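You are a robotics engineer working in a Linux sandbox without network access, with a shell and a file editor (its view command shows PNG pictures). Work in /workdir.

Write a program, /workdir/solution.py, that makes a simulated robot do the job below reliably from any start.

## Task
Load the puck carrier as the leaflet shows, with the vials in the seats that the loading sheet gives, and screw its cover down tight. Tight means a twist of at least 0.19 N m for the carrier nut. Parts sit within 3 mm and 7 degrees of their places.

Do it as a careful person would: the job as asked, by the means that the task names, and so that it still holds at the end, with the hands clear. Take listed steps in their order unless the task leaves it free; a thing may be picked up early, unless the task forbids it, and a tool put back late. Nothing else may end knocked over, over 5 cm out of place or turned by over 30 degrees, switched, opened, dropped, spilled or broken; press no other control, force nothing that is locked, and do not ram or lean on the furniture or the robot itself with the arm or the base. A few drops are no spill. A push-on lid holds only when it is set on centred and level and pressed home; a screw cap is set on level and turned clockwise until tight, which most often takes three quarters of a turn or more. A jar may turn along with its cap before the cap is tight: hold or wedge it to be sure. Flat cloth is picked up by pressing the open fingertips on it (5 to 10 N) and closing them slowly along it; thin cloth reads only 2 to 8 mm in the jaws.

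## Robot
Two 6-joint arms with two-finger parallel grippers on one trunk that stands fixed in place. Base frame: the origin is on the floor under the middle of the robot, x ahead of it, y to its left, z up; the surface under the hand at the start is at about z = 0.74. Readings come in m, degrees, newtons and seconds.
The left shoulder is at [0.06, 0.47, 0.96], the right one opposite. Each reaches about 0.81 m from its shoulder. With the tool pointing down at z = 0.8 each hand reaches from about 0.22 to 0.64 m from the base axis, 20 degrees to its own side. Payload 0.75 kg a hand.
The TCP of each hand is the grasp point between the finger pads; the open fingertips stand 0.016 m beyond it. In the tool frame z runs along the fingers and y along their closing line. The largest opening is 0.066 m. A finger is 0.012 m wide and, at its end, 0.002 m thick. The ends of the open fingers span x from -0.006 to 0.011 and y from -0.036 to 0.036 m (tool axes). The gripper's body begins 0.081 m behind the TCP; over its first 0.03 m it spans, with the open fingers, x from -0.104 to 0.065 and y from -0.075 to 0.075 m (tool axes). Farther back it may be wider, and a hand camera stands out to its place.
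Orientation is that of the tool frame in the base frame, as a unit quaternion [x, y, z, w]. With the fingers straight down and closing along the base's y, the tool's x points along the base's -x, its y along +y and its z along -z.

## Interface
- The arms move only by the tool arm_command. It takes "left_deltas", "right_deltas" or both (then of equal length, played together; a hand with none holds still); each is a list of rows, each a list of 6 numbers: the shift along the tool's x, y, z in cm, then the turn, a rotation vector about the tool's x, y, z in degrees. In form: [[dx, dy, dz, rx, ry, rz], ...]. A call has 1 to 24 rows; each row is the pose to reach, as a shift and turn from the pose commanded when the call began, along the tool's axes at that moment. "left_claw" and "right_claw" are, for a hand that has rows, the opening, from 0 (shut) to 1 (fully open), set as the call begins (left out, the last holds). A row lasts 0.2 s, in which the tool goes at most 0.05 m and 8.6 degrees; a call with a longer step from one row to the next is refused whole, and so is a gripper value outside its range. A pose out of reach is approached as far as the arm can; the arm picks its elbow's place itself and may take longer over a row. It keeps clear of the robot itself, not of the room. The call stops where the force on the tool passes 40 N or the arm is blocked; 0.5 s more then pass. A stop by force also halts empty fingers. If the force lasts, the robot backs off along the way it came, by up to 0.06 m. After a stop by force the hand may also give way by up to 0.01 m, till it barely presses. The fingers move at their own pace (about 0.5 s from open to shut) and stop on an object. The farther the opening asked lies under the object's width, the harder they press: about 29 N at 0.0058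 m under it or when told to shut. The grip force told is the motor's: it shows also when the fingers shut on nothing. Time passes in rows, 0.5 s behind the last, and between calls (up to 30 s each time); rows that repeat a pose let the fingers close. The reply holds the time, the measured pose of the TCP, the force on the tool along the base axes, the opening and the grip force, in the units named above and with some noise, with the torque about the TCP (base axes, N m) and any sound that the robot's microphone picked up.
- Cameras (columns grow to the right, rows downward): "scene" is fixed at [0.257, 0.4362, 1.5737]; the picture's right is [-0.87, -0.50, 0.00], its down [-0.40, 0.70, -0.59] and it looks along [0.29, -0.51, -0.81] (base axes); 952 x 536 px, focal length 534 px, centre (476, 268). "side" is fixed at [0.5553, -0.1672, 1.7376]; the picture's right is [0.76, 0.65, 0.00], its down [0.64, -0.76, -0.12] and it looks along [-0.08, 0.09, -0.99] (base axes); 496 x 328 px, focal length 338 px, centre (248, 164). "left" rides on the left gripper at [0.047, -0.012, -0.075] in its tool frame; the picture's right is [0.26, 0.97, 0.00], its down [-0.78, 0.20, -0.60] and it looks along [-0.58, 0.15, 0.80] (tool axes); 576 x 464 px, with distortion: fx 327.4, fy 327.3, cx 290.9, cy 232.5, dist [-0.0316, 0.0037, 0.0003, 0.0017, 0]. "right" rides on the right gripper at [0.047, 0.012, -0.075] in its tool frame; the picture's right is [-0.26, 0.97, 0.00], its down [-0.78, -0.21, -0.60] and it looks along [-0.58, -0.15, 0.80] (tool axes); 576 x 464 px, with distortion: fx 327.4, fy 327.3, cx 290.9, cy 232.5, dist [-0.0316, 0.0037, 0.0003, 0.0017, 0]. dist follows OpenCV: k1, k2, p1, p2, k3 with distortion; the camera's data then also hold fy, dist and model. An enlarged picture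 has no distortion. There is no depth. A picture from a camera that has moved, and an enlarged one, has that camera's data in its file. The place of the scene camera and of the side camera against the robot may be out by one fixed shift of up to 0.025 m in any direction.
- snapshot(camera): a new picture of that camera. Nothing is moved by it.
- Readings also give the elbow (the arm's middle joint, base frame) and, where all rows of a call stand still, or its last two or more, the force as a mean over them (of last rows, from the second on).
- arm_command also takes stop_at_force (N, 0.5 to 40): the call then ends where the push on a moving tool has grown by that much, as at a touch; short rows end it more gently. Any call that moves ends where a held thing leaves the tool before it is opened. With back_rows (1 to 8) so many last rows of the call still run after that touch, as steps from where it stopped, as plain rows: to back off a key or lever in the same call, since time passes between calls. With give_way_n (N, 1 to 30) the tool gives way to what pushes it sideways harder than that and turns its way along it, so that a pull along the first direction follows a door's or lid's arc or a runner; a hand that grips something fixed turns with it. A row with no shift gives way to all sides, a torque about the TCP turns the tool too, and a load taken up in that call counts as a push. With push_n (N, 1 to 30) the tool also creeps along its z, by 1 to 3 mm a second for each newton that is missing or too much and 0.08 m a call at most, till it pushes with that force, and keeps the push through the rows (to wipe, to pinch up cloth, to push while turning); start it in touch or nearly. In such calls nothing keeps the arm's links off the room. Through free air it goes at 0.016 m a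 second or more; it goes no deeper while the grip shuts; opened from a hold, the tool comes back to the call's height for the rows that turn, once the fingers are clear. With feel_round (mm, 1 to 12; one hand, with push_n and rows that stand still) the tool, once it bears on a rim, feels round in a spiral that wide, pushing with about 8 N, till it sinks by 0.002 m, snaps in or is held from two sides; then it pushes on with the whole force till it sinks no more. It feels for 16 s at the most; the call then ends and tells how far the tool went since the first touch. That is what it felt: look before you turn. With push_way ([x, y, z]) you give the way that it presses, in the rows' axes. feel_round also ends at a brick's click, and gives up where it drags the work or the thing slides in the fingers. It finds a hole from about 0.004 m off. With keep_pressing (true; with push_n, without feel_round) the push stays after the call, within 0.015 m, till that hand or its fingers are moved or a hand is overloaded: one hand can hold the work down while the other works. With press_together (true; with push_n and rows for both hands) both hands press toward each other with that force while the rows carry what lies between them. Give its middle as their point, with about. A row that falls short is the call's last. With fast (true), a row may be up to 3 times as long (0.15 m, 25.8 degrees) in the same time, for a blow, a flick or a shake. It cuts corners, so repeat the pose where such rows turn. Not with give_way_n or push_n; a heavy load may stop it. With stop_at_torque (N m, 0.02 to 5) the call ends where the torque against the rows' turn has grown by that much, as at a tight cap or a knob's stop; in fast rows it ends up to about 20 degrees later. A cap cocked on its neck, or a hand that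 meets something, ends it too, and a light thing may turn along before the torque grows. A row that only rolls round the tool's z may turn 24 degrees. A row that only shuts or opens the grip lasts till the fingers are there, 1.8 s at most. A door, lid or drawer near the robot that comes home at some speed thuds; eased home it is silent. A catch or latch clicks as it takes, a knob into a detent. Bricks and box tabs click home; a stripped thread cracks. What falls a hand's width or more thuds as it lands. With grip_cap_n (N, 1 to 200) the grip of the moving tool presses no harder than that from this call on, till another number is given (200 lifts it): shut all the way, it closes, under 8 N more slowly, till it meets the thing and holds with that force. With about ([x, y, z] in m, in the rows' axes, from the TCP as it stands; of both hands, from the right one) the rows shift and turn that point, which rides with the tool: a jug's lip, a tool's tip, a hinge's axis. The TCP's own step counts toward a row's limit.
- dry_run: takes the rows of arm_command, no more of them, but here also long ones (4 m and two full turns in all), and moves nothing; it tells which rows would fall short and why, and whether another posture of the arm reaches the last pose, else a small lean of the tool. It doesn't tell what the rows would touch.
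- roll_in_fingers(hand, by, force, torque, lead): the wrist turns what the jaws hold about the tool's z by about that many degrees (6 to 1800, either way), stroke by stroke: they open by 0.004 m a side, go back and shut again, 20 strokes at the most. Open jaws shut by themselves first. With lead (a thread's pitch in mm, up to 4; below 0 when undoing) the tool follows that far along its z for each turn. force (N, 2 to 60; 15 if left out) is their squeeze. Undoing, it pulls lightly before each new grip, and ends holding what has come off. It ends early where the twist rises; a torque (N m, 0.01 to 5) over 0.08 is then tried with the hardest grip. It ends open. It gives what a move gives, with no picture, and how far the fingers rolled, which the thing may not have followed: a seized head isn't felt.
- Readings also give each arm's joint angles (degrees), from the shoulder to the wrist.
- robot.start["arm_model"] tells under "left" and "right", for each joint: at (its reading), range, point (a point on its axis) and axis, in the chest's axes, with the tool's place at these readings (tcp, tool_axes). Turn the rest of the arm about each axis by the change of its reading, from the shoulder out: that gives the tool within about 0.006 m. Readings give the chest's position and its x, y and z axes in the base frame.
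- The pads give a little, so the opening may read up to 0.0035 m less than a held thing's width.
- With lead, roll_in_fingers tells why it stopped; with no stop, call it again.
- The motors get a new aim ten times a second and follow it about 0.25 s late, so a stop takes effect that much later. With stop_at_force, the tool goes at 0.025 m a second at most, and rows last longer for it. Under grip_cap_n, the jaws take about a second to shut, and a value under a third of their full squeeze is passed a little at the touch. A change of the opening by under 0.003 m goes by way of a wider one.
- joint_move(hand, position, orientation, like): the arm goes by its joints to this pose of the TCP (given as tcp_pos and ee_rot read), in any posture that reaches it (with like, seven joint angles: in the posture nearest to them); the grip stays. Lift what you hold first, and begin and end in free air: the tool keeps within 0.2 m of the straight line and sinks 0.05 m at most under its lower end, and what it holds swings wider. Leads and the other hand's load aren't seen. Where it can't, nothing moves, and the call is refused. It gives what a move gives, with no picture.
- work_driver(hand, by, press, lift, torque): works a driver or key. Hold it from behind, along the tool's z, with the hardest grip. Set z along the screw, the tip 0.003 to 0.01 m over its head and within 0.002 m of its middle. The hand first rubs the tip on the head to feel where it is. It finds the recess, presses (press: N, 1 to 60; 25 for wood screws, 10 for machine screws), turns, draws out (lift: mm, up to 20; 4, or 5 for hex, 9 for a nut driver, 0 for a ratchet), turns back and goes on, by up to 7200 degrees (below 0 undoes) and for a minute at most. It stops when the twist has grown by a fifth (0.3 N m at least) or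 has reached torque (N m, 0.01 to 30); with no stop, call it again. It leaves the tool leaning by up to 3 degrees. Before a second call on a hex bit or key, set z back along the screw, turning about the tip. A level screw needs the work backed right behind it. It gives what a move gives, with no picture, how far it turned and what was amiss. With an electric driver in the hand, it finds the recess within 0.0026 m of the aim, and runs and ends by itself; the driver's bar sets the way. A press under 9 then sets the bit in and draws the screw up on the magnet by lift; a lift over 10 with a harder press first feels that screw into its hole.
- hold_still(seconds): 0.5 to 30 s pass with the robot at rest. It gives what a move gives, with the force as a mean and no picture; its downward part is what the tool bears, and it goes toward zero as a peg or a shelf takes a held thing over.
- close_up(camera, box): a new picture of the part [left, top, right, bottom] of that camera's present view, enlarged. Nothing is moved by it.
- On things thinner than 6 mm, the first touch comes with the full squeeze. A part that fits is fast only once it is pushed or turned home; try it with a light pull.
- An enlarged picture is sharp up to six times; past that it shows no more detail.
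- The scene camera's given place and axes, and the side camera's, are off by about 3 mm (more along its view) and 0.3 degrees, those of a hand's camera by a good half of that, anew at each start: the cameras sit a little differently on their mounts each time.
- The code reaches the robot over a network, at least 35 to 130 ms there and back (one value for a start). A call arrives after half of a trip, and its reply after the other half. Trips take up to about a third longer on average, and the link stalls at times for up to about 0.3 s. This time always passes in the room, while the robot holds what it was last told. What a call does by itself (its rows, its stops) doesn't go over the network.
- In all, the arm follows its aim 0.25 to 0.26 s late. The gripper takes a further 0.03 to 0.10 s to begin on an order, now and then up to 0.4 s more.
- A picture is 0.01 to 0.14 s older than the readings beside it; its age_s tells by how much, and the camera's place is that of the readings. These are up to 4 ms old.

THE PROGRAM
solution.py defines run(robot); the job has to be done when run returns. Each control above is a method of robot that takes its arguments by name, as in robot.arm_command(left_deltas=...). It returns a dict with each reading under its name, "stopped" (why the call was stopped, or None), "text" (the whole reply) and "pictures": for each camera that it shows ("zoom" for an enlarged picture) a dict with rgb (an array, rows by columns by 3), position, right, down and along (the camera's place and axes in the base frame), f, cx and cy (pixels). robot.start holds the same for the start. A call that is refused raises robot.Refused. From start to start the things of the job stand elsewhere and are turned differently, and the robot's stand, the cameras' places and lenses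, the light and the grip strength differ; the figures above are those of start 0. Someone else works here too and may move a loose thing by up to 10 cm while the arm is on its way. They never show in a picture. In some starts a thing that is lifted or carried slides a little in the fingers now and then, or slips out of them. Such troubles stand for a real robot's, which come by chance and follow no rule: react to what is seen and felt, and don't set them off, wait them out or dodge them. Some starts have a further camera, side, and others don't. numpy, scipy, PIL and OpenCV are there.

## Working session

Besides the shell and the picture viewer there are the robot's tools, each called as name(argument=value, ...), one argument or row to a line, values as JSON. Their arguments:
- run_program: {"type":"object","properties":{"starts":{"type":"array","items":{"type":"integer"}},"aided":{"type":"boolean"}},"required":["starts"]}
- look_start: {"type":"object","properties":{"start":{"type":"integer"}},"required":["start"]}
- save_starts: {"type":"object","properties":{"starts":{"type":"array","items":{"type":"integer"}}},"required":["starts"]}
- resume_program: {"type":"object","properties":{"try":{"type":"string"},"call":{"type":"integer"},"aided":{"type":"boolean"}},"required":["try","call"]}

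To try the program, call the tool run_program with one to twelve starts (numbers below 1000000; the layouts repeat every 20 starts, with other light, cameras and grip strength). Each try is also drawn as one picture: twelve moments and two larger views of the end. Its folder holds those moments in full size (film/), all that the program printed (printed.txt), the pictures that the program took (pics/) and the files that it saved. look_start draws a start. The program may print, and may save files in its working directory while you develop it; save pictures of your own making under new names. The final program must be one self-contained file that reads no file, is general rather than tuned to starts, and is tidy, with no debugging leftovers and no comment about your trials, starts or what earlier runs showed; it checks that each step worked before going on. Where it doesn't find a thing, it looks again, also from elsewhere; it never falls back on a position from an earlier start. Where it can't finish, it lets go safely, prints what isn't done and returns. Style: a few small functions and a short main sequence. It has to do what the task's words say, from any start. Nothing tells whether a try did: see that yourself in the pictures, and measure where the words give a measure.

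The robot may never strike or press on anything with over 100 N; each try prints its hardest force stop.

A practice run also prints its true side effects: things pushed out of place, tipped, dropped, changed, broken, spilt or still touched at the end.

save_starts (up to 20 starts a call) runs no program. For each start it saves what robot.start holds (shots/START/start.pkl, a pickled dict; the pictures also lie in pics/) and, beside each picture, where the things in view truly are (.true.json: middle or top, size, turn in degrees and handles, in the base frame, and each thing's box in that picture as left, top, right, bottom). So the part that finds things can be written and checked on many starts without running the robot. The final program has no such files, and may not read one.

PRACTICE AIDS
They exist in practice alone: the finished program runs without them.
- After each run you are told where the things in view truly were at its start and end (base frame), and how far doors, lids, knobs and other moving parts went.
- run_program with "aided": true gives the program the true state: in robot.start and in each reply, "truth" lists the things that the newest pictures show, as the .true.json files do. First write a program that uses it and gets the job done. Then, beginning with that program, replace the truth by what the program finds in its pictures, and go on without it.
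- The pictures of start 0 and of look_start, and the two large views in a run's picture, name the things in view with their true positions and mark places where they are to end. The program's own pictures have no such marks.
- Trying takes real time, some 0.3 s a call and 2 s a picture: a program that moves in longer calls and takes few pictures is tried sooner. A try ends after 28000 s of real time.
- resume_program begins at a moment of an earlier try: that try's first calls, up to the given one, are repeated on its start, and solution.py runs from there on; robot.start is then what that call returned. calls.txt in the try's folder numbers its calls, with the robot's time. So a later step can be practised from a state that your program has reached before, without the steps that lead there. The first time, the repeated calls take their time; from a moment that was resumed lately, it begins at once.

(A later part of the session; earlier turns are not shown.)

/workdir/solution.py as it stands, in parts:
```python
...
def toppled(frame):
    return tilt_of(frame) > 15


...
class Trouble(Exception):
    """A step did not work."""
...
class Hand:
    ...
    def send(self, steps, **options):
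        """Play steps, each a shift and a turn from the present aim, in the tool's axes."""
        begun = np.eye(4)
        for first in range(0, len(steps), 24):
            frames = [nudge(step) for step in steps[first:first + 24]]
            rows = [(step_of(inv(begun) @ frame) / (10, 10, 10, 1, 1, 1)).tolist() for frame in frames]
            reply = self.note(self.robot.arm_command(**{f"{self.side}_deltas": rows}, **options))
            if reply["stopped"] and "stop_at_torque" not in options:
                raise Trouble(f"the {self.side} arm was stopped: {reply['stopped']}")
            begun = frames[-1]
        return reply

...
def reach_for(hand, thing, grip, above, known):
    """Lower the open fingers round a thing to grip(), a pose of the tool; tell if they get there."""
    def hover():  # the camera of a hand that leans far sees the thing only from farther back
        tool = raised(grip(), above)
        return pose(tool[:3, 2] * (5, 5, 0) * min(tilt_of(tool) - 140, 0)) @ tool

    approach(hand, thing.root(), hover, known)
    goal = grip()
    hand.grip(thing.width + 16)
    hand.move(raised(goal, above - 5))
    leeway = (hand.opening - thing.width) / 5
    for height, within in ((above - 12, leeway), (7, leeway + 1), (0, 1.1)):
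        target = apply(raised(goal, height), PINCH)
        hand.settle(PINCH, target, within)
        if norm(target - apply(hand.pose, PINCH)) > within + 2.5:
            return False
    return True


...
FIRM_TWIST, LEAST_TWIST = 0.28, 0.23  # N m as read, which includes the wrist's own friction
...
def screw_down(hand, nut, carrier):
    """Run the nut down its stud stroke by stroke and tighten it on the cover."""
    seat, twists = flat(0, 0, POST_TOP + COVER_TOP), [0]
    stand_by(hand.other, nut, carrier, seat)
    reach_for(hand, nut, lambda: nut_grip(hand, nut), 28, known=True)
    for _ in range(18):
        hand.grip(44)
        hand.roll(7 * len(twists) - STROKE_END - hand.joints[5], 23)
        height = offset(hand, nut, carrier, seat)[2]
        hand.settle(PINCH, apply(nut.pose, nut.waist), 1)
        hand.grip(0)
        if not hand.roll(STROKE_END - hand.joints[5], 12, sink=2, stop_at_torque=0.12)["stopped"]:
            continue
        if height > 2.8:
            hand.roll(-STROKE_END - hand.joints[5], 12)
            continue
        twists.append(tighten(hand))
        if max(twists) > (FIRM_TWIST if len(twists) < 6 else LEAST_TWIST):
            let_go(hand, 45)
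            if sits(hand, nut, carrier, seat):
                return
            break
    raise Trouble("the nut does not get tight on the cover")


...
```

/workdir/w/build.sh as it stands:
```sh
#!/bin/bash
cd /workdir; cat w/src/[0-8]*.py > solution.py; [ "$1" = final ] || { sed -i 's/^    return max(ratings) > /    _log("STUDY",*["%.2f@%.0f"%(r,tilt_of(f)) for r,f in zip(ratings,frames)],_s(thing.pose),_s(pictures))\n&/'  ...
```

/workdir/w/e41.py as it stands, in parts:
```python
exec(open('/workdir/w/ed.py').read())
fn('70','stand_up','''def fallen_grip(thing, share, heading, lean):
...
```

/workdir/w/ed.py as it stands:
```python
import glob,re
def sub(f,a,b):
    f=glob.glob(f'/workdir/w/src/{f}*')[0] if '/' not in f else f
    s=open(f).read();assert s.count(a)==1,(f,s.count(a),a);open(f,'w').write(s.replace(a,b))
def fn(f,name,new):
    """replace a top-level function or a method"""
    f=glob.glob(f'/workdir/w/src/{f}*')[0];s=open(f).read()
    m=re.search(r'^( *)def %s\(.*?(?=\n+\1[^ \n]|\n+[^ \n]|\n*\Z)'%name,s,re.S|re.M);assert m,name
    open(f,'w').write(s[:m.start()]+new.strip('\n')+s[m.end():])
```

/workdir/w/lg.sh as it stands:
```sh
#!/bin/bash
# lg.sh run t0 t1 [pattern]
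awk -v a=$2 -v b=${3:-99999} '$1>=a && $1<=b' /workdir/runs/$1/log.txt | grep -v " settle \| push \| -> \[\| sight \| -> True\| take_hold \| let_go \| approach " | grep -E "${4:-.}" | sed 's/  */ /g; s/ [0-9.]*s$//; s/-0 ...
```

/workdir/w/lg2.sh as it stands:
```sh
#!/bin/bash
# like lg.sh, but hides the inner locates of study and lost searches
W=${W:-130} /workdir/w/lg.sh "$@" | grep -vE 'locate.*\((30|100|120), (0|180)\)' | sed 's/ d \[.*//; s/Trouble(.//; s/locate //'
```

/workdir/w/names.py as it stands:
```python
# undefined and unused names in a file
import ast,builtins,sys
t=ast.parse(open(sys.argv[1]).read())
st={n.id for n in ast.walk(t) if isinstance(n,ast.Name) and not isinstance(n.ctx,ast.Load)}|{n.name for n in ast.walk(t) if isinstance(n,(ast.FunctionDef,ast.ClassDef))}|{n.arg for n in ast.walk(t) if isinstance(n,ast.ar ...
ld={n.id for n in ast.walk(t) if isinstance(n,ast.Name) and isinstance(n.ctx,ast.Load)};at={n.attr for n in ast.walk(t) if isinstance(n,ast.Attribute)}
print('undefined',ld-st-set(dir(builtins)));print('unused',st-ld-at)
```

run_program(
  starts=[50,51,52,53,54,55,56,57,58,59,60,61],
)

```text
start 50: the program ran to its end; ended at 1129 s after 827 calls; force stops 0; side effects: none; picture: runs/031_start50/film.png
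truly, at the start (base frame, m): puck carrier middle [0.539, -0.032, 0.779], turned -65.0 degrees; orange vial puck middle [0.479, 0.158, 0.763], turned 84.0 degrees; teal vial puck middle [0.48, 0.278, 0.763], turned -84.0 degrees; red sample vial middle [0.624, -0.293, 0.763], turned 95.0 degrees; yellow sample vial middle [0.568, -0.222, 0.763], turned 95.0 degrees; blue sample vial middle [0.582, -0.373, 0.763], turned 95.0 degrees; green sample vial middle [0.617, -0.217, 0.763], turned 95.0 degrees; black sample vial middle [0.575, -0.297, 0.763], turned 95.0 degrees; green sample vial middle [0.578, -0.335, 0.763], turned 95.0 degrees; blue sample vial middle [0.631, -0.368, 0.763], turned 95.0 degrees; red sample vial middle [0.571, -0.259, 0.763], turned 95.0 degrees; yellow sample vial middle [0.628, -0.331, 0.763], turned 95.0 degrees; carrier cover middle [0.608, 0.218, 0.763], turned -90.0 degrees; carrier nut middle [0.535, 0.218, 0.76], turned 90.0 degrees; vial board middle [0.54, -0.3, 0.746], turned -85.0 degrees; purple sample vial middle [0.621, -0.255, 0.763], turned 95.0 degrees
truly, at the end (base frame, m): puck carrier middle [0.311, -0.002, 0.779], turned -32.0 degrees; orange vial puck middle [0.273, 0.022, 0.763], turned 148.0 degrees; teal vial puck middle [0.348, -0.026, 0.763], turned -31.0 degrees; red sample vial middle [0.29, 0.011, 0.778], turned 95.0 degrees; yellow sample vial middle [0.332, -0.04, 0.778], turned 123.0 degrees; blue sample vial middle [0.353, -0.005, 0.778], turned 137.0 degrees; green sample vial middle [0.264, 0.042, 0.778], turned 92.0 degrees; black sample vial middle [0.288, 0.036, 0.778], turned 162.0 degrees; green sample vial middle [0.33, -0.014, 0.778], turned 162.0 degrees; blue sample vial middle [0.251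, 0.021, 0.778], turned 152.0 degrees; red sample vial middle [0.357, -0.044, 0.778], turned 58.0 degrees; yellow sample vial middle [0.267, 0.002, 0.778], turned 160.0 degrees; carrier cover middle [0.311, -0.002, 0.803], turned -32.0 degrees; carrier nut middle [0.311, -0.002, 0.815], turned -10.0 degrees; vial board middle [0.539, -0.3, 0.746], turned -85.0 degrees; puck board middle [0.54, 0.218, 0.75], turned -90.0 degrees
Trouble: the left arm was stopped: stopped in row 10 (left hand): the held thing left the tool; the commanded pose is now the measured one.
Trouble: the left arm was stopped: stopped in row 11 (left hand): the held thing left the tool; the commanded pose is now the measured one.
The carrier is loaded and its nut is tight.

start 51: the program ran to its end; ended at 962 s after 704 calls; force stops 0; side effects: none; picture: runs/031_start51/film.png
truly, at the start (base frame, m): puck carrier middle [0.529, -0.053, 0.779], turned -82.0 degrees; orange vial puck middle [0.488, 0.183, 0.763], turned 98.0 degrees; teal vial puck middle [0.459, 0.299, 0.763], turned -70.0 degrees; red sample vial middle [0.621, -0.287, 0.763], turned 90.0 degrees; yellow sample vial middle [0.571, -0.211, 0.763], turned 90.0 degrees; blue sample vial middle [0.571, -0.363, 0.763], turned 90.0 degrees; green sample vial middle [0.621, -0.211, 0.763], turned 90.0 degrees; black sample vial middle [0.571, -0.287, 0.763], turned 90.0 degrees; green sample vial middle [0.571, -0.325, 0.763], turned 90.0 degrees; blue sample vial middle [0.621, -0.363, 0.763], turned 90.0 degrees; red sample vial middle [0.571, -0.249, 0.763], turned 90.0 degrees; yellow sample vial middle [0.621, -0.325, 0.763], turned 90.0 degrees; carrier cover middle [0.598, 0.271, 0.763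], turned -76.0 degrees; carrier nut middle [0.527, 0.254, 0.76], turned 104.0 degrees; vial board middle [0.536, -0.287, 0.746], turned -90.0 degrees; puck board middle [0.532, 0.255, 0.75], turned -76.0 degrees
truly, at the end (base frame, m): puck carrier middle [0.312, 0.024, 0.779], turned -54.0 degrees; orange vial puck middle [0.286, 0.061, 0.763], turned 126.0 degrees; teal vial puck middle [0.338, -0.011, 0.763], turned -55.0 degrees; red sample vial middle [0.298, 0.045, 0.778], turned 66.0 degrees; yellow sample vial middle [0.319, -0.017, 0.778], turned 118.0 degrees; blue sample vial middle [0.351, 0.005, 0.778], turned 142.0 degrees; green sample vial middle [0.286, 0.083, 0.778], turned -170.0 degrees; black sample vial middle [0.306, 0.068, 0.778], turned 134.0 degrees; green sample vial middle [0.326, 0.006, 0.778], turned 134.0 degrees; blue sample vial middle [0.267, 0.068, 0.778], turned 150.0 degrees; red sample vial middle [0.338, -0.032, 0.778], turned 114.0 degrees; yellow sample vial middle [0.274, 0.044, 0.778], turned 145.0 degrees; carrier cover middle [0.312, 0.025, 0.803], turned -54.0 degrees; carrier nut middle [0.312, 0.024, 0.815], turned -6.0 degrees; vial board middle [0.536, -0.287, 0.746], turned -89.0 degrees; puck board middle [0.532, 0.255, 0.75], turned -76.0 degrees
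The carrier is loaded and its nut is tight.

start 52: the program ran to its end; ended at 1085 s after 806 calls; force stops 0; side effects: none; picture: runs/031_start52/film.png
truly, at the start (base frame, m): puck carrier middle [0.536, -0.019, 0.779], turned -102.0 degrees; orange vial puck middle [0.475, 0.149, 0.763], turned 90.0 degrees; teal vial puck middle [0.463, 0.269, 0.763], turned -78.0 degrees; red sample vial middle [0.625, -0.293, 0.763], turned 85.0 degrees; yellow sample vial middle [0.582, -0.213, 0.763], turned 85.0 degrees; blue sample vial middle [0.569, -0.365, 0.763], turned 85.0 degrees; green sample vial middle [0.631, -0.218, 0.763], turned 85.0 degrees; black sample vial middle [0.575, -0.289, 0.763], turned 85.0 degrees; green sample vial middle [0.572, -0.327, 0.763], turned 85.0 degrees; blue sample vial middle [0.618, -0.369, 0.763], turned 85.0 degrees; red sample vial middle [0.578, -0.251, 0.763], turned 85.0 degrees; yellow sample vial middle [0.622, -0.331, 0.763], turned 85.0 degrees; carrier cover middle [0.597, 0.222, 0.763], turned -84.0 degrees; carrier nut middle [0.524, 0.214, 0.76], turned 96.0 degrees; vial board middle [0.54, -0.286, 0.746], turned -95.0 degrees; purple sample vial middle [0.628, -0.256, 0.763], turned 85.0 degrees
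truly, at the end (base frame, m): puck carrier middle [0.317, 0.02, 0.779], turned -72.0 degrees; orange vial puck middle [0.304, 0.063, 0.763], turned 111.0 degrees; teal vial puck middle [0.331, -0.022, 0.763], turned -71.0 degrees; red sample vial middle [0.311, 0.044, 0.778], turned -177.0 degrees; yellow sample vial middle [0.31, -0.023, 0.778], turned 119.0 degrees; blue sample vial middle [0.348, -0.009, 0.778], turned 137.0 degrees; green sample vial middle [0.309, 0.084, 0.778], turned -174.0 degrees; black sample vial middle [0.324, 0.064, 0.778], turned 128.0 degrees; green sample vial middle [0.324, -0.002, 0.778], turned 131.0 degrees; blue sample vial middle [0.286, 0.074, 0.778], turned 144.0 degrees; red sample vial middle [0.325, -0.042, 0.778], turned 88.0 degrees; yellow sample vial middle [0.287, 0.05, 0.778], turned 140.0 degrees; carrier cover middle [0.317, 0.019, 0.803], turned -72.0 degrees; carrier nut middle [0.317, 0.02, 0.815], turned -5.0 degrees; puck board middle [0.529, 0.215, 0.75], turned -84.0 degrees; vial board middle [0.54, -0.286, 0.746], turned -95.0 degrees
The carrier is loaded and its nut is tight.

start 53: the program ran to its end; ended at 1072 s after 724 calls; force stops 0; side effects: none; picture: runs/031_start53/film.png
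truly, at the start (base frame, m): puck carrier middle [0.543, -0.033, 0.779], turned -93.0 degrees; orange vial puck middle [0.467, 0.154, 0.763], turned 82.0 degrees; teal vial puck middle [0.472, 0.274, 0.763], turned -86.0 degrees; red sample vial middle [0.617, -0.281, 0.763], turned 86.0 degrees; yellow sample vial middle [0.573, -0.202, 0.763], turned 86.0 degrees; blue sample vial middle [0.562, -0.353, 0.763], turned 86.0 degrees; green sample vial middle [0.623, -0.205, 0.763], turned 86.0 degrees; black sample vial middle [0.568, -0.277, 0.763], turned 86.0 degrees; green sample vial middle [0.565, -0.315, 0.763], turned 86.0 degrees; blue sample vial middle [0.612, -0.357, 0.763], turned 86.0 degrees; red sample vial middle [0.57, -0.239, 0.763], turned 86.0 degrees; yellow sample vial middle [0.615, -0.319, 0.763], turned 86.0 degrees; carrier cover middle [0.598, 0.208, 0.763], turned -92.0 degrees; carrier nut middle [0.525, 0.212, 0.76], turned 88.0 degrees; puck board middle [0.53, 0.211, 0.75], turned -92.0 degrees; vial board middle [0.533, -0.275, 0.746], turned -94.0 degrees
truly, at the end (base frame, m): puck carrier middle [0.311, 0.016, 0.779], turned -104.0 degrees; orange vial puck middle [0.322, 0.06, 0.763], turned 73.0 degrees; teal vial puck middle [0.299, -0.027, 0.763], turned -106.0 degrees; red sample vial middle [0.315, 0.041, 0.778], turned 140.0 degrees; yellow sample vial middle [0.282, -0.015, 0.778], turned 123.0 degrees; blue sample vial middle [0.321, -0.026, 0.778], turned 134.0 degrees; green sample vial middle [0.339, 0.074, 0.778], turned 133.0 degrees; black sample vial middle [0.339, 0.049, 0.778], turned 87.0 degrees; green sample vial middle [0.305, -0.006, 0.778], turned 100.0 degrees; blue sample vial middle [0.315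, 0.081, 0.778], turned 140.0 degrees; red sample vial middle [0.283, -0.039, 0.778], turned 171.0 degrees; yellow sample vial middle [0.301, 0.06, 0.778], turned 147.0 degrees; carrier cover middle [0.31, 0.016, 0.803], turned -104.0 degrees; carrier nut middle [0.311, 0.016, 0.815], turned -6.0 degrees; vial board middle [0.532, -0.275, 0.746], turned -94.0 degrees; puck board middle [0.53, 0.211, 0.75], turned -92.0 degrees
The carrier is loaded and its nut is tight.

start 54: the program ran to its end; ended at 1052 s after 726 calls; force stops 0; side effects: none; picture: runs/031_start54/film.png
truly, at the start (base frame, m): puck carrier middle [0.542, -0.031, 0.779], turned -87.0 degrees; orange vial puck middle [0.469, 0.168, 0.763], turned 85.0 degrees; teal vial puck middle [0.467, 0.288, 0.763], turned -83.0 degrees; red sample vial middle [0.614, -0.285, 0.763], turned 86.0 degrees; yellow sample vial middle [0.569, -0.206, 0.763], turned 86.0 degrees; blue sample vial middle [0.56, -0.358, 0.763], turned 86.0 degrees; green sample vial middle [0.619, -0.209, 0.763], turned 86.0 degrees; black sample vial middle [0.565, -0.282, 0.763], turned 86.0 degrees; green sample vial middle [0.562, -0.32, 0.763], turned 86.0 degrees; blue sample vial middle [0.609, -0.361, 0.763], turned 86.0 degrees; red sample vial middle [0.567, -0.244, 0.763], turned 86.0 degrees; yellow sample vial middle [0.612, -0.323, 0.763], turned 86.0 degrees; carrier cover middle [0.596, 0.23, 0.763], turned -89.0 degrees; carrier nut middle [0.523, 0.229, 0.76], turned 91.0 degrees; vial board middle [0.53, -0.28, 0.746], turned -94.0 degrees; puck board middle [0.528, 0.229, 0.75], turned -89.0 degrees
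truly, at the end (base frame, m): puck carrier middle [0.313, 0.02, 0.779], turned -66.0 degrees; orange vial puck middle [0.295, 0.061, 0.763], turned 114.0 degrees; teal vial puck middle [0.331, -0.02, 0.763], turned -65.0 degrees; red sample vial middle [0.304, 0.043, 0.778], turned 53.0 degrees; yellow sample vial middle [0.31, -0.023, 0.778], turned 118.0 degrees; blue sample vial middle [0.346, -0.006, 0.778], turned 128.0 degrees; green sample vial middle [0.3, 0.082, 0.778], turned -172.0 degrees; black sample vial middle [0.316, 0.064, 0.778], turned 127.0 degrees; green sample vial middle [0.322, -0.001, 0.778], turned 139.0 degrees; blue sample vial middle [0.277, 0.072, 0.778], turned 144.0 degrees; red sample vial middle [0.327, -0.041, 0.778], turned 98.0 degrees; yellow sample vial middle [0.28, 0.048, 0.778], turned 139.0 degrees; carrier cover middle [0.312, 0.019, 0.803], turned -66.0 degrees; carrier nut middle [0.313, 0.02, 0.815], turned -10.0 degrees; vial board middle [0.53, -0.28, 0.746], turned -94.0 degrees; puck board middle [0.528, 0.229, 0.75], turned -89.0 degrees
The carrier is loaded and its nut is tight.

start 55: the program ran to its end; ended at 915 s after 688 calls; force stops 0; side effects: none; picture: runs/031_start55/film.png
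truly, at the start (base frame, m): puck carrier middle [0.539, -0.017, 0.779], turned -89.0 degrees; orange vial puck middle [0.474, 0.181, 0.763], turned 78.0 degrees; teal vial puck middle [0.487, 0.3, 0.763], turned -90.0 degrees; red sample vial middle [0.596, -0.293, 0.763], turned 75.0 degrees; yellow sample vial middle [0.567, -0.207, 0.763], turned 75.0 degrees; blue sample vial middle [0.528, -0.354, 0.763], turned 75.0 degrees; green sample vial middle [0.615, -0.22, 0.763], turned 75.0 degrees; black sample vial middle [0.547, -0.281, 0.763], turned 75.0 degrees; green sample vial middle [0.538, -0.317, 0.763], turned 75.0 degrees; blue sample vial middle [0.576, -0.367, 0.763], turned 75.0 degrees; red sample vial middle [0.557, -0.244, 0.763], turned 75.0 degrees; yellow sample vial middle [0.586, -0.33, 0.763], turned 75.0 degrees; carrier cover middle [0.608, 0.227, 0.763], turned -96.0 degrees; carrier nut middle [0.535, 0.235, 0.76], turned 84.0 degrees; puck board middle [0.54, 0.234, 0.75], turned -96.0 degrees; vial board middle [0.514, -0.272, 0.746], turned -105.0 degrees
truly, at the end (base frame, m): puck carrier middle [0.313, 0.032, 0.779], turned -69.0 degrees; orange vial puck middle [0.297, 0.075, 0.763], turned 112.0 degrees; teal vial puck middle [0.329, -0.009, 0.763], turned -68.0 degrees; red sample vial middle [0.305, 0.056, 0.778], turned 163.0 degrees; yellow sample vial middle [0.308, -0.011, 0.778], turned 105.0 degrees; blue sample vial middle [0.345, 0.005, 0.778], turned 117.0 degrees; green sample vial middle [0.301, 0.096, 0.778], turned 168.0 degrees; black sample vial middle [0.318, 0.077, 0.778], turned 109.0 degrees; green sample vial middle [0.321, 0.011, 0.778], turned 117.0 degrees; blue sample vial middle [0.279,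 0.086, 0.778], turned 132.0 degrees; red sample vial middle [0.324, -0.029, 0.778], turned 78.0 degrees; yellow sample vial middle [0.281, 0.062, 0.778], turned 127.0 degrees; carrier cover middle [0.313, 0.032, 0.803], turned -69.0 degrees; carrier nut middle [0.313, 0.032, 0.815], turned -16.0 degrees; vial board middle [0.513, -0.272, 0.746], turned -105.0 degrees; puck board middle [0.54, 0.234, 0.75], turned -96.0 degrees
The carrier is loaded and its nut is tight.

start 56: the program ran to its end; ended at 919 s after 677 calls; force stops 0; side effects: none; picture: runs/031_start56/film.png
truly, at the start (base frame, m): puck carrier middle [0.544, -0.043, 0.779], turned -84.0 degrees; orange vial puck middle [0.463, 0.16, 0.763], turned 77.0 degrees; teal vial puck middle [0.478, 0.279, 0.763], turned -91.0 degrees; red sample vial middle [0.59, -0.289, 0.763], turned 83.0 degrees; yellow sample vial middle [0.549, -0.207, 0.763], turned 83.0 degrees; blue sample vial middle [0.531, -0.358, 0.763], turned 83.0 degrees; green sample vial middle [0.599, -0.213, 0.763], turned 83.0 degrees; black sample vial middle [0.54, -0.283, 0.763], turned 83.0 degrees; green sample vial middle [0.535, -0.321, 0.763], turned 83.0 degrees; blue sample vial middle [0.581, -0.364, 0.763], turned 83.0 degrees; red sample vial middle [0.545, -0.245, 0.763], turned 83.0 degrees; yellow sample vial middle [0.585, -0.327, 0.763], turned 83.0 degrees; carrier cover middle [0.598, 0.203, 0.763], turned -97.0 degrees; carrier nut middle [0.525, 0.212, 0.76], turned 83.0 degrees; vial board middle [0.505, -0.279, 0.746], turned -97.0 degrees; purple sample vial middle [0.594, -0.251, 0.763], turned 83.0 degrees
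truly, at the end (base frame, m): puck carrier middle [0.314, 0.024, 0.779], turned -80.0 degrees; orange vial puck middle [0.307, 0.068, 0.763], turned 101.0 degrees; teal vial puck middle [0.322, -0.02, 0.763], turned -80.0 degrees; red sample vial middle [0.311, 0.048, 0.778], turned 157.0 degrees; yellow sample vial middle [0.301, -0.017, 0.778], turned 117.0 degrees; blue sample vial middle [0.34, -0.01, 0.778], turned 127.0 degrees; green sample vial middle [0.315, 0.087, 0.778], turned 164.0 degrees; black sample vial middle [0.328, 0.066, 0.778], turned 114.0 degrees; green sample vial middle [0.318, 0.001, 0.778], turned 101.0 degrees; blue sample vial middle [0.291, 0.082, 0.778], turned 140.0 degrees; red sample vial middle [0.313, -0.039, 0.778], turned 76.0 degrees; yellow sample vial middle [0.289, 0.058, 0.778], turned 107.0 degrees; carrier cover middle [0.314, 0.023, 0.803], turned -80.0 degrees; carrier nut middle [0.314, 0.024, 0.815], turned -16.0 degrees; vial board middle [0.505, -0.279, 0.746], turned -97.0 degrees; puck board middle [0.53, 0.212, 0.75], turned -97.0 degrees
The carrier is loaded and its nut is tight.

start 57: the program ran to its end; ended at 1423 s after 949 calls; force stops 0; side effects: none; picture: runs/031_start57/film.png
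truly, at the start (base frame, m): puck carrier middle [0.534, -0.039, 0.779], turned -92.0 degrees; orange vial puck middle [0.466, 0.148, 0.763], turned 77.0 degrees; teal vial puck middle [0.481, 0.267, 0.763], turned -91.0 degrees; red sample vial middle [0.613, -0.287, 0.763], turned 97.0 degrees; yellow sample vial middle [0.555, -0.217, 0.763], turned 97.0 degrees; blue sample vial middle [0.573, -0.368, 0.763], turned 97.0 degrees; green sample vial middle [0.604, -0.211, 0.763], turned 97.0 degrees; black sample vial middle [0.564, -0.293, 0.763], turned 97.0 degrees; green sample vial middle [0.568, -0.331, 0.763], turned 97.0 degrees; blue sample vial middle [0.622, -0.362, 0.763], turned 97.0 degrees; red sample vial middle [0.559, -0.255, 0.763], turned 97.0 degrees; yellow sample vial middle [0.618, -0.325, 0.763], turned 97.0 degrees; carrier cover middle [0.6, 0.191, 0.763], turned -97.0 degrees; carrier nut middle [0.528, 0.2, 0.76], turned 83.0 degrees; vial board middle [0.529, -0.297, 0.746], turned -83.0 degrees; purple sample vial middle [0.609, -0.249, 0.763], turned 97.0 degrees
truly, at the end (base frame, m): puck carrier middle [0.302, -0.003, 0.779], turned -85.0 degrees; orange vial puck middle [0.299, 0.042, 0.763], turned 98.0 degrees; teal vial puck middle [0.306, -0.047, 0.763], turned -85.0 degrees; red sample vial middle [0.302, 0.021, 0.778], turned 171.0 degrees; yellow sample vial middle [0.286, -0.043, 0.778], turned 128.0 degrees; blue sample vial middle [0.325, -0.039, 0.778], turned 166.0 degrees; green sample vial middle [0.31, 0.061, 0.778], turned 175.0 degrees; black sample vial middle [0.32, 0.038, 0.778], turned 129.0 degrees; green sample vial middle [0.305, -0.026, 0.778], turned 138.0 degrees; blue sample vial middle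 [0.285, 0.058, 0.778], turned 154.0 degrees; red sample vial middle [0.296, -0.065, 0.778], turned -167.0 degrees; yellow sample vial middle [0.281, 0.032, 0.778], turned 147.0 degrees; carrier cover middle [0.302, -0.003, 0.803], turned -85.0 degrees; carrier nut middle [0.302, -0.003, 0.815], turned -12.0 degrees; vial board middle [0.528, -0.297, 0.746], turned -83.0 degrees; puck board middle [0.533, 0.2, 0.75], turned -97.0 degrees
Trouble: the right arm was stopped: stopped in row 23 (right hand): the held thing left the tool; the commanded pose is now the measured one.
Trouble: the fingers missed the blue vial.
Trouble: the fingers missed the blue vial.
The carrier is loaded and its nut is tight.

start 58: the program ran to its end; ended at 985 s after 722 calls; force stops 0; side effects: none; picture: runs/031_start58/film.png
truly, at the start (base frame, m): puck carrier middle [0.528, -0.015, 0.779], turned -89.0 degrees; orange vial puck middle [0.486, 0.164, 0.763], turned 90.0 degrees; teal vial puck middle [0.472, 0.284, 0.763], turned -78.0 degrees; red sample vial middle [0.609, -0.279, 0.763], turned 81.0 degrees; yellow sample vial middle [0.572, -0.196, 0.763], turned 81.0 degrees; blue sample vial middle [0.548, -0.346, 0.763], turned 81.0 degrees; green sample vial middle [0.622, -0.204, 0.763], turned 81.0 degrees; black sample vial middle [0.56, -0.271, 0.763], turned 81.0 degrees; green sample vial middle [0.554, -0.308, 0.763], turned 81.0 degrees; blue sample vial middle [0.597, -0.354, 0.763], turned 81.0 degrees; red sample vial middle [0.566, -0.233, 0.763], turned 81.0 degrees; yellow sample vial middle [0.603, -0.316, 0.763], turned 81.0 degrees; carrier cover middle [0.606, 0.238, 0.763], turned -84.0 degrees; carrier nut middle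 [0.534, 0.23, 0.76], turned 96.0 degrees; puck board middle [0.539, 0.231, 0.75], turned -84.0 degrees; vial board middle [0.525, -0.265, 0.746], turned -99.0 degrees
truly, at the end (base frame, m): puck carrier middle [0.315, 0.027, 0.779], turned -110.0 degrees; orange vial puck middle [0.33, 0.069, 0.763], turned 68.0 degrees; teal vial puck middle [0.3, -0.015, 0.763], turned -112.0 degrees; red sample vial middle [0.322, 0.05, 0.778], turned 123.0 degrees; yellow sample vial middle [0.284, -0.001, 0.778], turned 105.0 degrees; blue sample vial middle [0.321, -0.016, 0.778], turned 116.0 degrees; green sample vial middle [0.348, 0.081, 0.778], turned 138.0 degrees; black sample vial middle [0.346, 0.056, 0.778], turned 69.0 degrees; green sample vial middle [0.308, 0.005, 0.778], turned 173.0 degrees; blue sample vial middle [0.325, 0.09, 0.778], turned 130.0 degrees; red sample vial middle [0.282, -0.025, 0.778], turned 159.0 degrees; yellow sample vial middle [0.309, 0.071, 0.778], turned 128.0 degrees; carrier cover middle [0.315, 0.026, 0.803], turned -110.0 degrees; carrier nut middle [0.315, 0.027, 0.815], turned -6.0 degrees; vial board middle [0.525, -0.265, 0.746], turned -99.0 degrees; puck board middle [0.539, 0.231, 0.75], turned -84.0 degrees
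The carrier is loaded and its nut is tight.

start 59: the program ran to its end; ended at 1022 s after 780 calls; force stops 0; side effects: none; picture: runs/031_start59/film.png
truly, at the start (base frame, m): puck carrier middle [0.528, -0.015, 0.779], turned -88.0 degrees; orange vial puck middle [0.486, 0.158, 0.763], turned 93.0 degrees; teal vial puck middle [0.468, 0.277, 0.763], turned -75.0 degrees; red sample vial middle [0.595, -0.281, 0.763], turned 79.0 degrees; yellow sample vial middle [0.56, -0.197, 0.763], turned 79.0 degrees; blue sample vial middle [0.531, -0.346, 0.763], turned 79.0 degrees; green sample vial middle [0.609, -0.207, 0.763], turned 79.0 degrees; black sample vial middle [0.546, -0.272, 0.763], turned 79.0 degrees; green sample vial middle [0.539, -0.309, 0.763], turned 79.0 degrees; blue sample vial middle [0.581, -0.356, 0.763], turned 79.0 degrees; red sample vial middle [0.553, -0.234, 0.763], turned 79.0 degrees; yellow sample vial middle [0.588, -0.319, 0.763], turned 79.0 degrees; carrier cover middle [0.603, 0.237, 0.763], turned -81.0 degrees; carrier nut middle [0.531, 0.226, 0.76], turned 99.0 degrees; vial board middle [0.512, -0.265, 0.746], turned -101.0 degrees; puck board middle [0.536, 0.227, 0.75], turned -81.0 degrees
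truly, at the end (base frame, m): puck carrier middle [0.308, 0.01, 0.779], turned -78.0 degrees; orange vial puck middle [0.299, 0.055, 0.763], turned 102.0 degrees; teal vial puck middle [0.317, -0.033, 0.763], turned -77.0 degrees; red sample vial middle [0.304, 0.034, 0.778], turned 152.0 degrees; yellow sample vial middle [0.296, -0.032, 0.778], turned 114.0 degrees; blue sample vial middle [0.335, -0.022, 0.778], turned 121.0 degrees; green sample vial middle [0.307, 0.074, 0.778], turned 179.0 degrees; black sample vial middle [0.32, 0.053, 0.778], turned 109.0 degrees; green sample vial middle [0.312, -0.012, 0.778], turned 120.0 degrees; blue sample vial middle [0.283, 0.068, 0.778], turned 133.0 degrees; red sample vial middle [0.309, -0.052, 0.778], turned 73.0 degrees; yellow sample vial middle [0.281, 0.044, 0.778], turned 129.0 degrees; carrier cover middle [0.308, 0.011, 0.803], turned -78.0 degrees; carrier nut middle [0.308, 0.01, 0.815], turned -1.0 degrees; vial board middle [0.511, -0.265, 0.746], turned -101.0 degrees; puck board middle [0.536, 0.227, 0.75], turned -81.0 degrees
The carrier is loaded and its nut is tight.

start 60: the program ran to its end; ended at 1000 s after 691 calls; force stops 0; side effects: none; picture: runs/031_start60/film.png
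truly, at the start (base frame, m): puck carrier middle [0.541, -0.036, 0.779], turned -94.0 degrees; orange vial puck middle [0.48, 0.158, 0.763], turned 89.0 degrees; teal vial puck middle [0.468, 0.277, 0.763], turned -79.0 degrees; red sample vial middle [0.627, -0.267, 0.763], turned 91.0 degrees; yellow sample vial middle [0.575, -0.192, 0.763], turned 91.0 degrees; blue sample vial middle [0.579, -0.344, 0.763], turned 91.0 degrees; green sample vial middle [0.625, -0.191, 0.763], turned 91.0 degrees; black sample vial middle [0.577, -0.268, 0.763], turned 91.0 degrees; green sample vial middle [0.578, -0.306, 0.763], turned 91.0 degrees; blue sample vial middle [0.629, -0.343, 0.763], turned 91.0 degrees; red sample vial middle [0.576, -0.23, 0.763], turned 91.0 degrees; yellow sample vial middle [0.628, -0.305, 0.763], turned 91.0 degrees; carrier cover middle [0.601, 0.23, 0.763], turned -85.0 degrees; carrier nut middle [0.529, 0.223, 0.76], turned 95.0 degrees; vial board middle [0.542, -0.269, 0.746], turned -89.0 degrees; puck board middle [0.534, 0.223, 0.75], turned -85.0 degrees
truly, at the end (base frame, m): puck carrier middle [0.316, 0.028, 0.779], turned -86.0 degrees; orange vial puck middle [0.313, 0.074, 0.763], turned 94.0 degrees; teal vial puck middle [0.319, -0.016, 0.763], turned -85.0 degrees; red sample vial middle [0.314, 0.053, 0.778], turned 168.0 degrees; yellow sample vial middle [0.299, -0.011, 0.778], turned 117.0 degrees; blue sample vial middle [0.339, -0.007, 0.778], turned 135.0 degrees; green sample vial middle [0.325, 0.092, 0.778], turned 170.0 degrees; black sample vial middle [0.333, 0.069, 0.778], turned 112.0 degrees; green sample vial middle [0.318, 0.005, 0.778], turned 126.0 degrees; blue sample vial middle [0.3, 0.09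, 0.778], turned 143.0 degrees; red sample vial middle [0.309, -0.034, 0.778], turned -171.0 degrees; yellow sample vial middle [0.294, 0.066, 0.778], turned 139.0 degrees; carrier cover middle [0.316, 0.028, 0.803], turned -86.0 degrees; carrier nut middle [0.316, 0.028, 0.815], turned -5.0 degrees; puck board middle [0.534, 0.223, 0.75], turned -85.0 degrees; vial board middle [0.542, -0.269, 0.746], turned -89.0 degrees
Trouble: the right arm was stopped: stopped in row 1 (left hand): the held thing left the tool; the commanded pose is now the measured one.
Trouble: the orange puck slipped from the fingers.
The carrier is loaded and its nut is tight.

start 61: the program ran to its end; ended at 1127 s after 802 calls; force stops 0; side effects: none; picture: runs/031_start61/film.png
truly, at the start (base frame, m): puck carrier middle [0.538, -0.048, 0.779], turned -91.0 degrees; orange vial puck middle [0.475, 0.179, 0.763], turned 92.0 degrees; teal vial puck middle [0.459, 0.298, 0.763], turned -76.0 degrees; red sample vial middle [0.596, -0.269, 0.763], turned 91.0 degrees; yellow sample vial middle [0.545, -0.194, 0.763], turned 91.0 degrees; blue sample vial middle [0.548, -0.346, 0.763], turned 91.0 degrees; green sample vial middle [0.595, -0.193, 0.763], turned 91.0 degrees; black sample vial middle [0.546, -0.27, 0.763], turned 91.0 degrees; green sample vial middle [0.547, -0.308, 0.763], turned 91.0 degrees; blue sample vial middle [0.598, -0.345, 0.763], turned 91.0 degrees; red sample vial middle [0.546, -0.232, 0.763], turned 91.0 degrees; yellow sample vial middle [0.597, -0.307, 0.763], turned 91.0 degrees; carrier cover middle [0.594, 0.255, 0.763], turned -82.0 degrees; carrier nut middle [0.521, 0.246, 0.76], turned 98.0 degrees; vial board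 middle [0.511, -0.271, 0.746], turned -89.0 degrees; puck board middle [0.526, 0.246, 0.75], turned -82.0 degrees
truly, at the end (base frame, m): puck carrier middle [0.311, 0.022, 0.779], turned -72.0 degrees; orange vial puck middle [0.298, 0.065, 0.763], turned 107.0 degrees; teal vial puck middle [0.325, -0.02, 0.763], turned -74.0 degrees; red sample vial middle [0.304, 0.045, 0.778], turned 56.0 degrees; yellow sample vial middle [0.304, -0.021, 0.778], turned 116.0 degrees; blue sample vial middle [0.342, -0.009, 0.778], turned 139.0 degrees; green sample vial middle [0.304, 0.085, 0.778], turned -178.0 degrees; black sample vial middle [0.319, 0.065, 0.778], turned 125.0 degrees; green sample vial middle [0.319, -0.001, 0.778], turned 143.0 degrees; blue sample vial middle [0.281, 0.078, 0.778], turned 144.0 degrees; red sample vial middle [0.318, -0.04, 0.778], turned 104.0 degrees; yellow sample vial middle [0.281, 0.053, 0.778], turned 142.0 degrees; carrier cover middle [0.311, 0.022, 0.803], turned -72.0 degrees; carrier nut middle [0.311, 0.022, 0.815], turned -7.0 degrees; vial board middle [0.511, -0.271, 0.746], turned -89.0 degrees; puck board middle [0.526, 0.246, 0.75], turned -82.0 degrees
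The carrier is loaded and its nut is tight.
```

```bash
cd /workdir; cp -r w/src w/src_031; cat w/tq.py; for r in runs/031_*; do echo -n "$r "; grep -A1 ' tighten ' $r/log.txt | grep -- '->' | awk '{printf "%s ",$3}'; echo; done; grep -n '!!\|STUDY' runs/031_start57/log.txt | cut -c1-190
```

```text
import pickle,sys,numpy as np
for run in sys.argv[1:]:
    c=pickle.load(open(f'runs/{run}/calls.pkl','rb'))
    I=[i for i,(n,k,r) in enumerate(c) if 'stop_at_torque' in k]
    if not I: continue
    print('\n==',run,end='')
    for n,k,r in c[I[0]:]:
        if n!='arm_command' or 'left_deltas' not in k: continue
        d=np.array(k['left_deltas']);m=r['left_moment'][2]
        if k.get('left_claw')==0: print('\n g%.0f w%.1f'%(r['left_gripper_force'],r['left_gripper_width']*1e3),end='')
        elif 'stop_at_torque' in k: print(' run%s %.2f'%('!'*bool(r['stopped']),m),end='')
        elif abs(d[-1,5]-4)<.01: print(' %.2f'%m,end='')
        elif d[0,5]<-5: print(' back %.2f'%m,end='')
        elif 'left_claw' in k: print(' open %.2f'%m,end='')
runs/031_start50 0.32 
runs/031_start51 0.40 
runs/031_start52 0.22 0.24 0.28 0.25 0.23 
runs/031_start53 0.29 
runs/031_start54 0.32 
runs/031_start55 0.31 
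runs/031_start56 0.29 
runs/031_start57 0.26 0.29 
runs/031_start58 0.27 0.29 
runs/031_start59 0.32 
runs/031_start60 0.30 
runs/031_start61 0.24 0.27 0.27 0.24 0.22 
502: 288.4      !! Trouble('the right arm was stopped: stopped in row 23 (right hand): the held thing left the tool; the commanded pose is now the measured one')
624: 331.8      STUDY 0.36@85 0.13@43 0.36@85 0.06@0 0.40@86 0.24@37 0.36@85 0.39@89 0.24@28 0.36@85 [381.7 -112.7 735.0 103.9 85.8] (P68,P69,P70)
643: 376.1       !! Trouble('the fingers missed the blue vial')
724: 417.7      STUDY 0.47@90 0.14@86 0.14@87 0.25@94 0.47@85 0.28@34 0.47@90 0.47@91 0.34@28 0.47@90 [391.5 -123.8 741.2 -74.1 90.1] (P77,P78,P79)
744: 461.1       !! Trouble('the fingers missed the blue vial')
825: 503.4      STUDY 0.46@90 0.26@83 0.27@34 0.20@94 0.49@84 0.30@32 0.46@90 0.46@91 0.35@27 0.46@90 [382.6 -110.7 732.3 102.3 84.3] (P85,P86,P87)
945: 624.1      STUDY 0.62@0 0.62@0 0.47@28 0.29@98 0.40@35 0.62@0 0.23@89 0.62@0 0.41@37 0.30@87 [493.0 -302.0 744.7 97.2 0.0] (P93,P94,P95)
```

View /workdir/runs/031_start57/film.png

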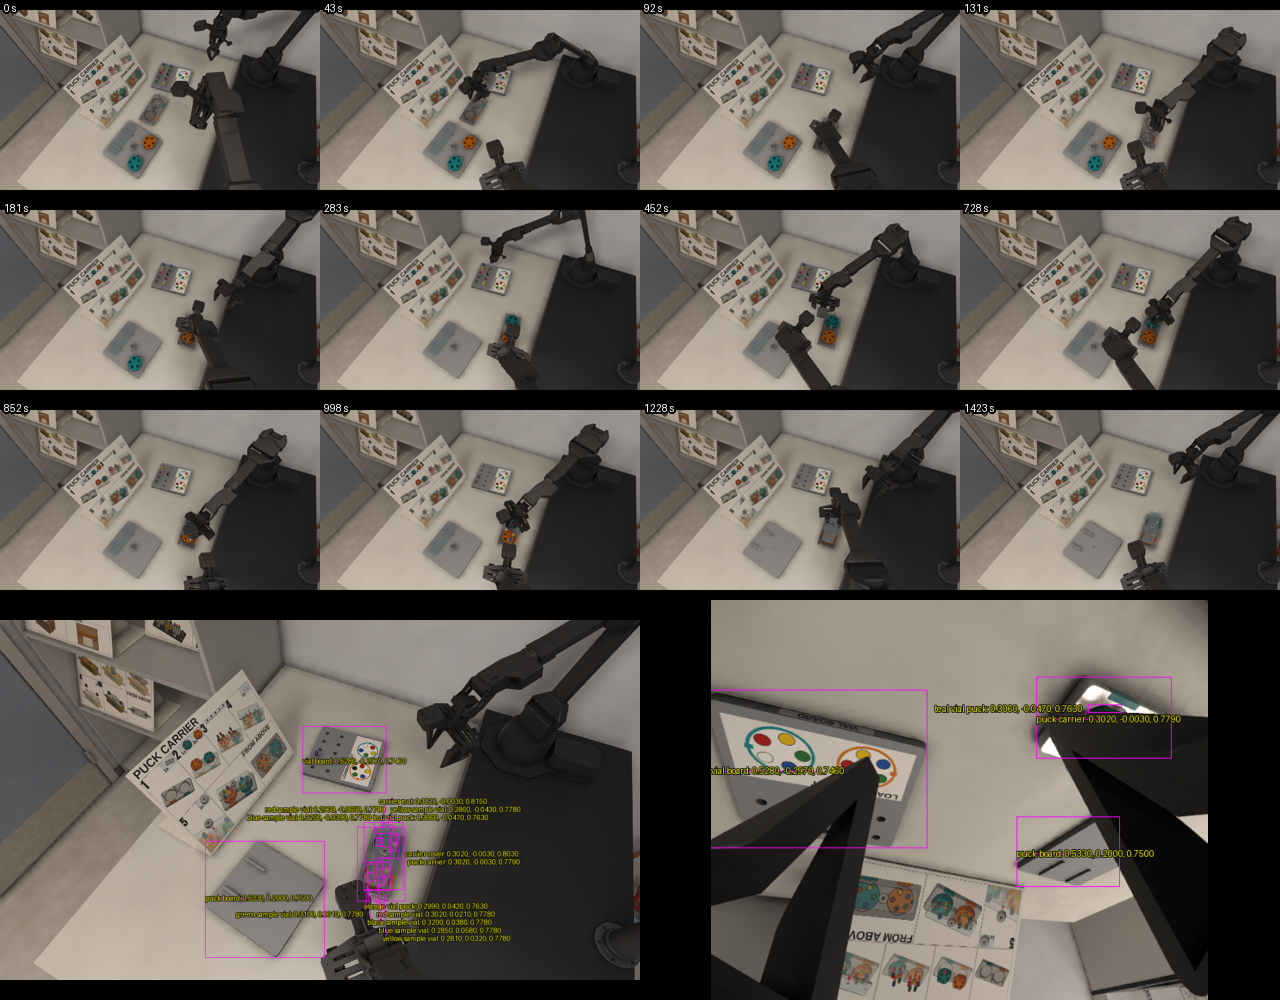

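```bash
cd /workdir; python3 w/tq.py 031_start52 031_start61 031_start53; echo; for s in 52 61; do grep 'locate.*carrier' runs/031_start$s/log.txt | tail -9 | sed 's/ d \[.*//' | awk '{print $1,$8,$9,$10,$11,$12,$13}'; done; W=140 w/lg2.sh 031_start57 360 377 | tail -14
```

```text
== 031_start52 run 0.09 open 0.02 back -0.02 open -0.07 open 0.04 open -0.03 open 0.04 back -0.04
 g25 w23.5 run 0.06 open 0.05 back -0.01
 g25 w23.6 run 0.09 open 0.03 back 0.00
 g25 w23.4 run 0.07 open 0.05 back -0.02
 g25 w23.8 run 0.10 open 0.03 back 0.01
 g26 w23.8 run 0.12 open 0.07 back -0.02
 g25 w23.9 run 0.06 open 0.01 back 0.00
 g24 w23.7 run 0.08 open 0.03 back -0.03
 g25 w23.8 run! -0.15 0.17 0.18 0.23 0.20 0.12 0.13 0.28 open 0.02 back -0.03
 g25 w23.5 run! -0.21 0.19 0.29 0.17 0.25 0.14 0.02 0.37 open 0.04 back 0.00
 g25 w23.7 run! -0.23 0.21 0.28 0.27 0.17 0.17 0.12 0.16 open 0.04 back -0.02
 g25 w23.8 run! -0.16 0.25 0.25 0.20 0.19 0.09 0.18 0.27 open 0.02 back -0.03
 g25 w24.0 run! -0.15 0.24 0.17 0.12 0.12 0.18 0.26 0.20 open 0.05 open -0.04 open -0.02 open -0.02
== 031_start61 run 0.10 open -0.06 back -0.01 open -0.07 open 0.01 open -0.02 open 0.05 back -0.04
 g24 w23.4 run 0.04 open 0.01 back -0.02
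 g24 w23.9 run 0.11 open 0.01 back -0.02
 g24 w23.6 run 0.08 open 0.01 back -0.02
 g24 w24.0 run 0.04 open 0.04 back -0.07
 g24 w24.0 run 0.03 open 0.05 back -0.06
 g24 w23.7 run 0.05 open 0.02 back 0.00
 g24 w24.2 run 0.01 open -0.02 back -0.01
 g24 w24.1 run! -0.18 0.24 0.22 0.19 0.15 0.15 0.22 0.27 open 0.03 back -0.04
 g24 w23.5 run! -0.28 0.20 0.25 0.27 0.27 0.11 0.16 0.20 open 0.02 back -0.01
 g24 w23.7 run! -0.19 0.23 0.27 0.27 0.12 0.14 0.25 0.18 open 0.04 back -0.04
 g24 w23.5 run! -0.17 0.26 0.23 0.22 0.15 0.13 0.20 0.24 open 0.02 back -0.06
 g24 w23.7 run! -0.12 0.21 0.19 0.19 0.15 0.19 0.24 0.20 open 0.01 open -0.05 open -0.02 open -0.01
== 031_start53 run 0.04 open 0.02 back 0.01 open -0.04 open 0.01 open -0.02 open -0.04 back -0.04
 g22 w23.8 run 0.06 open 0.07 back -0.02
 g23 w23.5 run 0.05 open 0.02 back -0.03
 g22 w24.1 run 0.11 open 0.10 back 0.01
 g22 w23.8 run 0.07 open 0.02 back -0.03
 g22 w23.7 run 0.01 open 0.03 back 0.02
 g23 w23.7 run 0.06 open 0.01 back -0.05
 g22 w23.8 run 0.05 open 0.02 back -0.06
 g22 w23.6 run! -0.10 0.16 0.18 0.16 0.15 0.20 0.26 0.31 open 0.01 open -0.04 open -0.02 open -0.01
1011.8 r=0.59 [321.1 15.6 734.6 -70.8 0.6]
1023.7 r=0.53 [320.0 23.2 738.4 -73.9 0.1]
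1023.7 r=0.60 [320.9 15.3 734.9 -70.9 0.6]
1041.5 r=0.49 [319.2 23.8 738.5 -74.0 0.1]
1041.5 r=0.60 [320.7 15.3 734.9 -70.9 0.6]
1054.8 r=0.47 [319.6 23.5 738.6 -74.1 0.2]
1054.8 r=0.60 [320.6 15.2 735.0 -70.9 0.6]
1072.0 r=0.48 [319.4 23.1 738.7 -74.0 0.3]
1072.0 r=0.61 [320.7 15.2 734.9 -70.9 0.6]
1050.2 r=0.60 [303.8 25.6 731.7 -67.1 1.0]
1067.0 r=0.54 [309.3 21.1 742.7 -71.8 0.2]
1067.0 r=0.60 [303.7 25.2 732.1 -67.2 1.1]
1080.2 r=0.51 [309.3 21.3 742.8 -71.7 0.1]
1080.2 r=0.60 [303.6 25.1 732.2 -67.3 1.2]
1095.5 r=0.49 [309.5 21.9 742.6 -71.6 0.0]
1095.5 r=0.60 [303.4 25.2 732.1 -67.2 1.2]
1112.9 r=0.47 [309.3 21.4 743.1 -71.8 0.3]
1112.9 r=0.61 [303.5 25.3 732.0 -67.2 1.2]
 366.1 c224 P71 blue vial (20, 6) r=0.68 [391.5 -125.9 744 -83.8 91.9]
 366.1 move right [376.5 -76.4 885 -76.7 179.7] [384.2 -92.2 885 -77.7 180] [384.2 -92.2 799 -77.7 180]
 368.9 c225 P72 blue vial (20, 6) r=0.57 [390.4 -125.7 744.4 -83 92.1]
 370.1 claw call#255 28 -> 27.6 0
 370.1 move right [382.9 -92.1 794.2 -77.4 180]
 371.8 steer [3.3 -0.2 -6.9] left [-0.7 -1.2 -1] F [-2.5 -1.6 1.2] w 27.6 pl 23 72 36
 373.4 steer [-0.7 -1.2 -27] left [-2.6 -1.2 -2.9] F [1 0.2 2.2] w 27.7 pl 23 72 36
 374.4 steer [-2.6 -1.2 -9.9] left [-4.7 -1.8 -5.4] F [2.3 0.2 6.4] w 27.5 pl 23 72 36
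 375.4 steer [-4.7 -1.8 -5.4] left [-5.7 -1.1 -3] F [5.2 2 10.9] w 27 pl 23 72 36
 376.1 !! the fingers missed the blue vial')
 376.1 draw_back right
 376.9 claw call#262 34.2 -> 32.6 0
```

```bash
cd /workdir; cat > w/e42.py <<'EOF'
exec(open('/workdir/w/ed.py').read())
sub('60','''    leeway = (hand.opening - thing.width) / 5
''','''    leeway = (hand.opening - thing.width) / 5
    shortfall = 7 if toppled(thing.pose) else 2.5  # beside a toppled thing the fingertips may meet the ground
''')
sub('60','> within + 2.5:','> within + shortfall:')
sub('70','if max(twists) > (FIRM_TWIST','if sorted(twists)[-2] > (FIRM_TWIST')
sub('70','"""Run the nut down its stud stroke by stroke and tighten it on the cover."""','"""Run the nut down its stud stroke by stroke, until two strokes have found it tight on the cover."""')
sub('40','''raise Trouble(f"the {self.side} arm was stopped: {reply['stopped']}")''','''raise Trouble(f"a move broke off: {reply['stopped']}")''')
EOF
python3 w/e42.py; w/build.sh; python3 w/names.py solution.py; for r in runs/02[5-7]_*; do grep -A1 ' tighten ' $r/log.txt | grep -- '->' | awk '{printf "%s ",$3}'; echo -n '| '; done; grep -h 'heard' runs/0[23]*/log.txt | grep -o 'heard: [a-z ]*' | sort | uniq -c
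```

```text
undefined set()
unused {'_', 'kw', '__getattr__', '_restore'}
| | 0.32 | 0.30 | 0.31 | 0.32 | 0.29 | 0.30 | 0.29 | 0.28 0.33 | 0.28 0.34 | 0.34 | 0.30 | 0.28 0.30 | 0.34 | 0.36 | 0.29 | 0.28 0.27 0.27 0.26 0.30 | 0.31 | | 0.24 0.26 0.24 0.19 0.23 | 0.29 | 0.33 | 0.32 |       3 heard: thud
```

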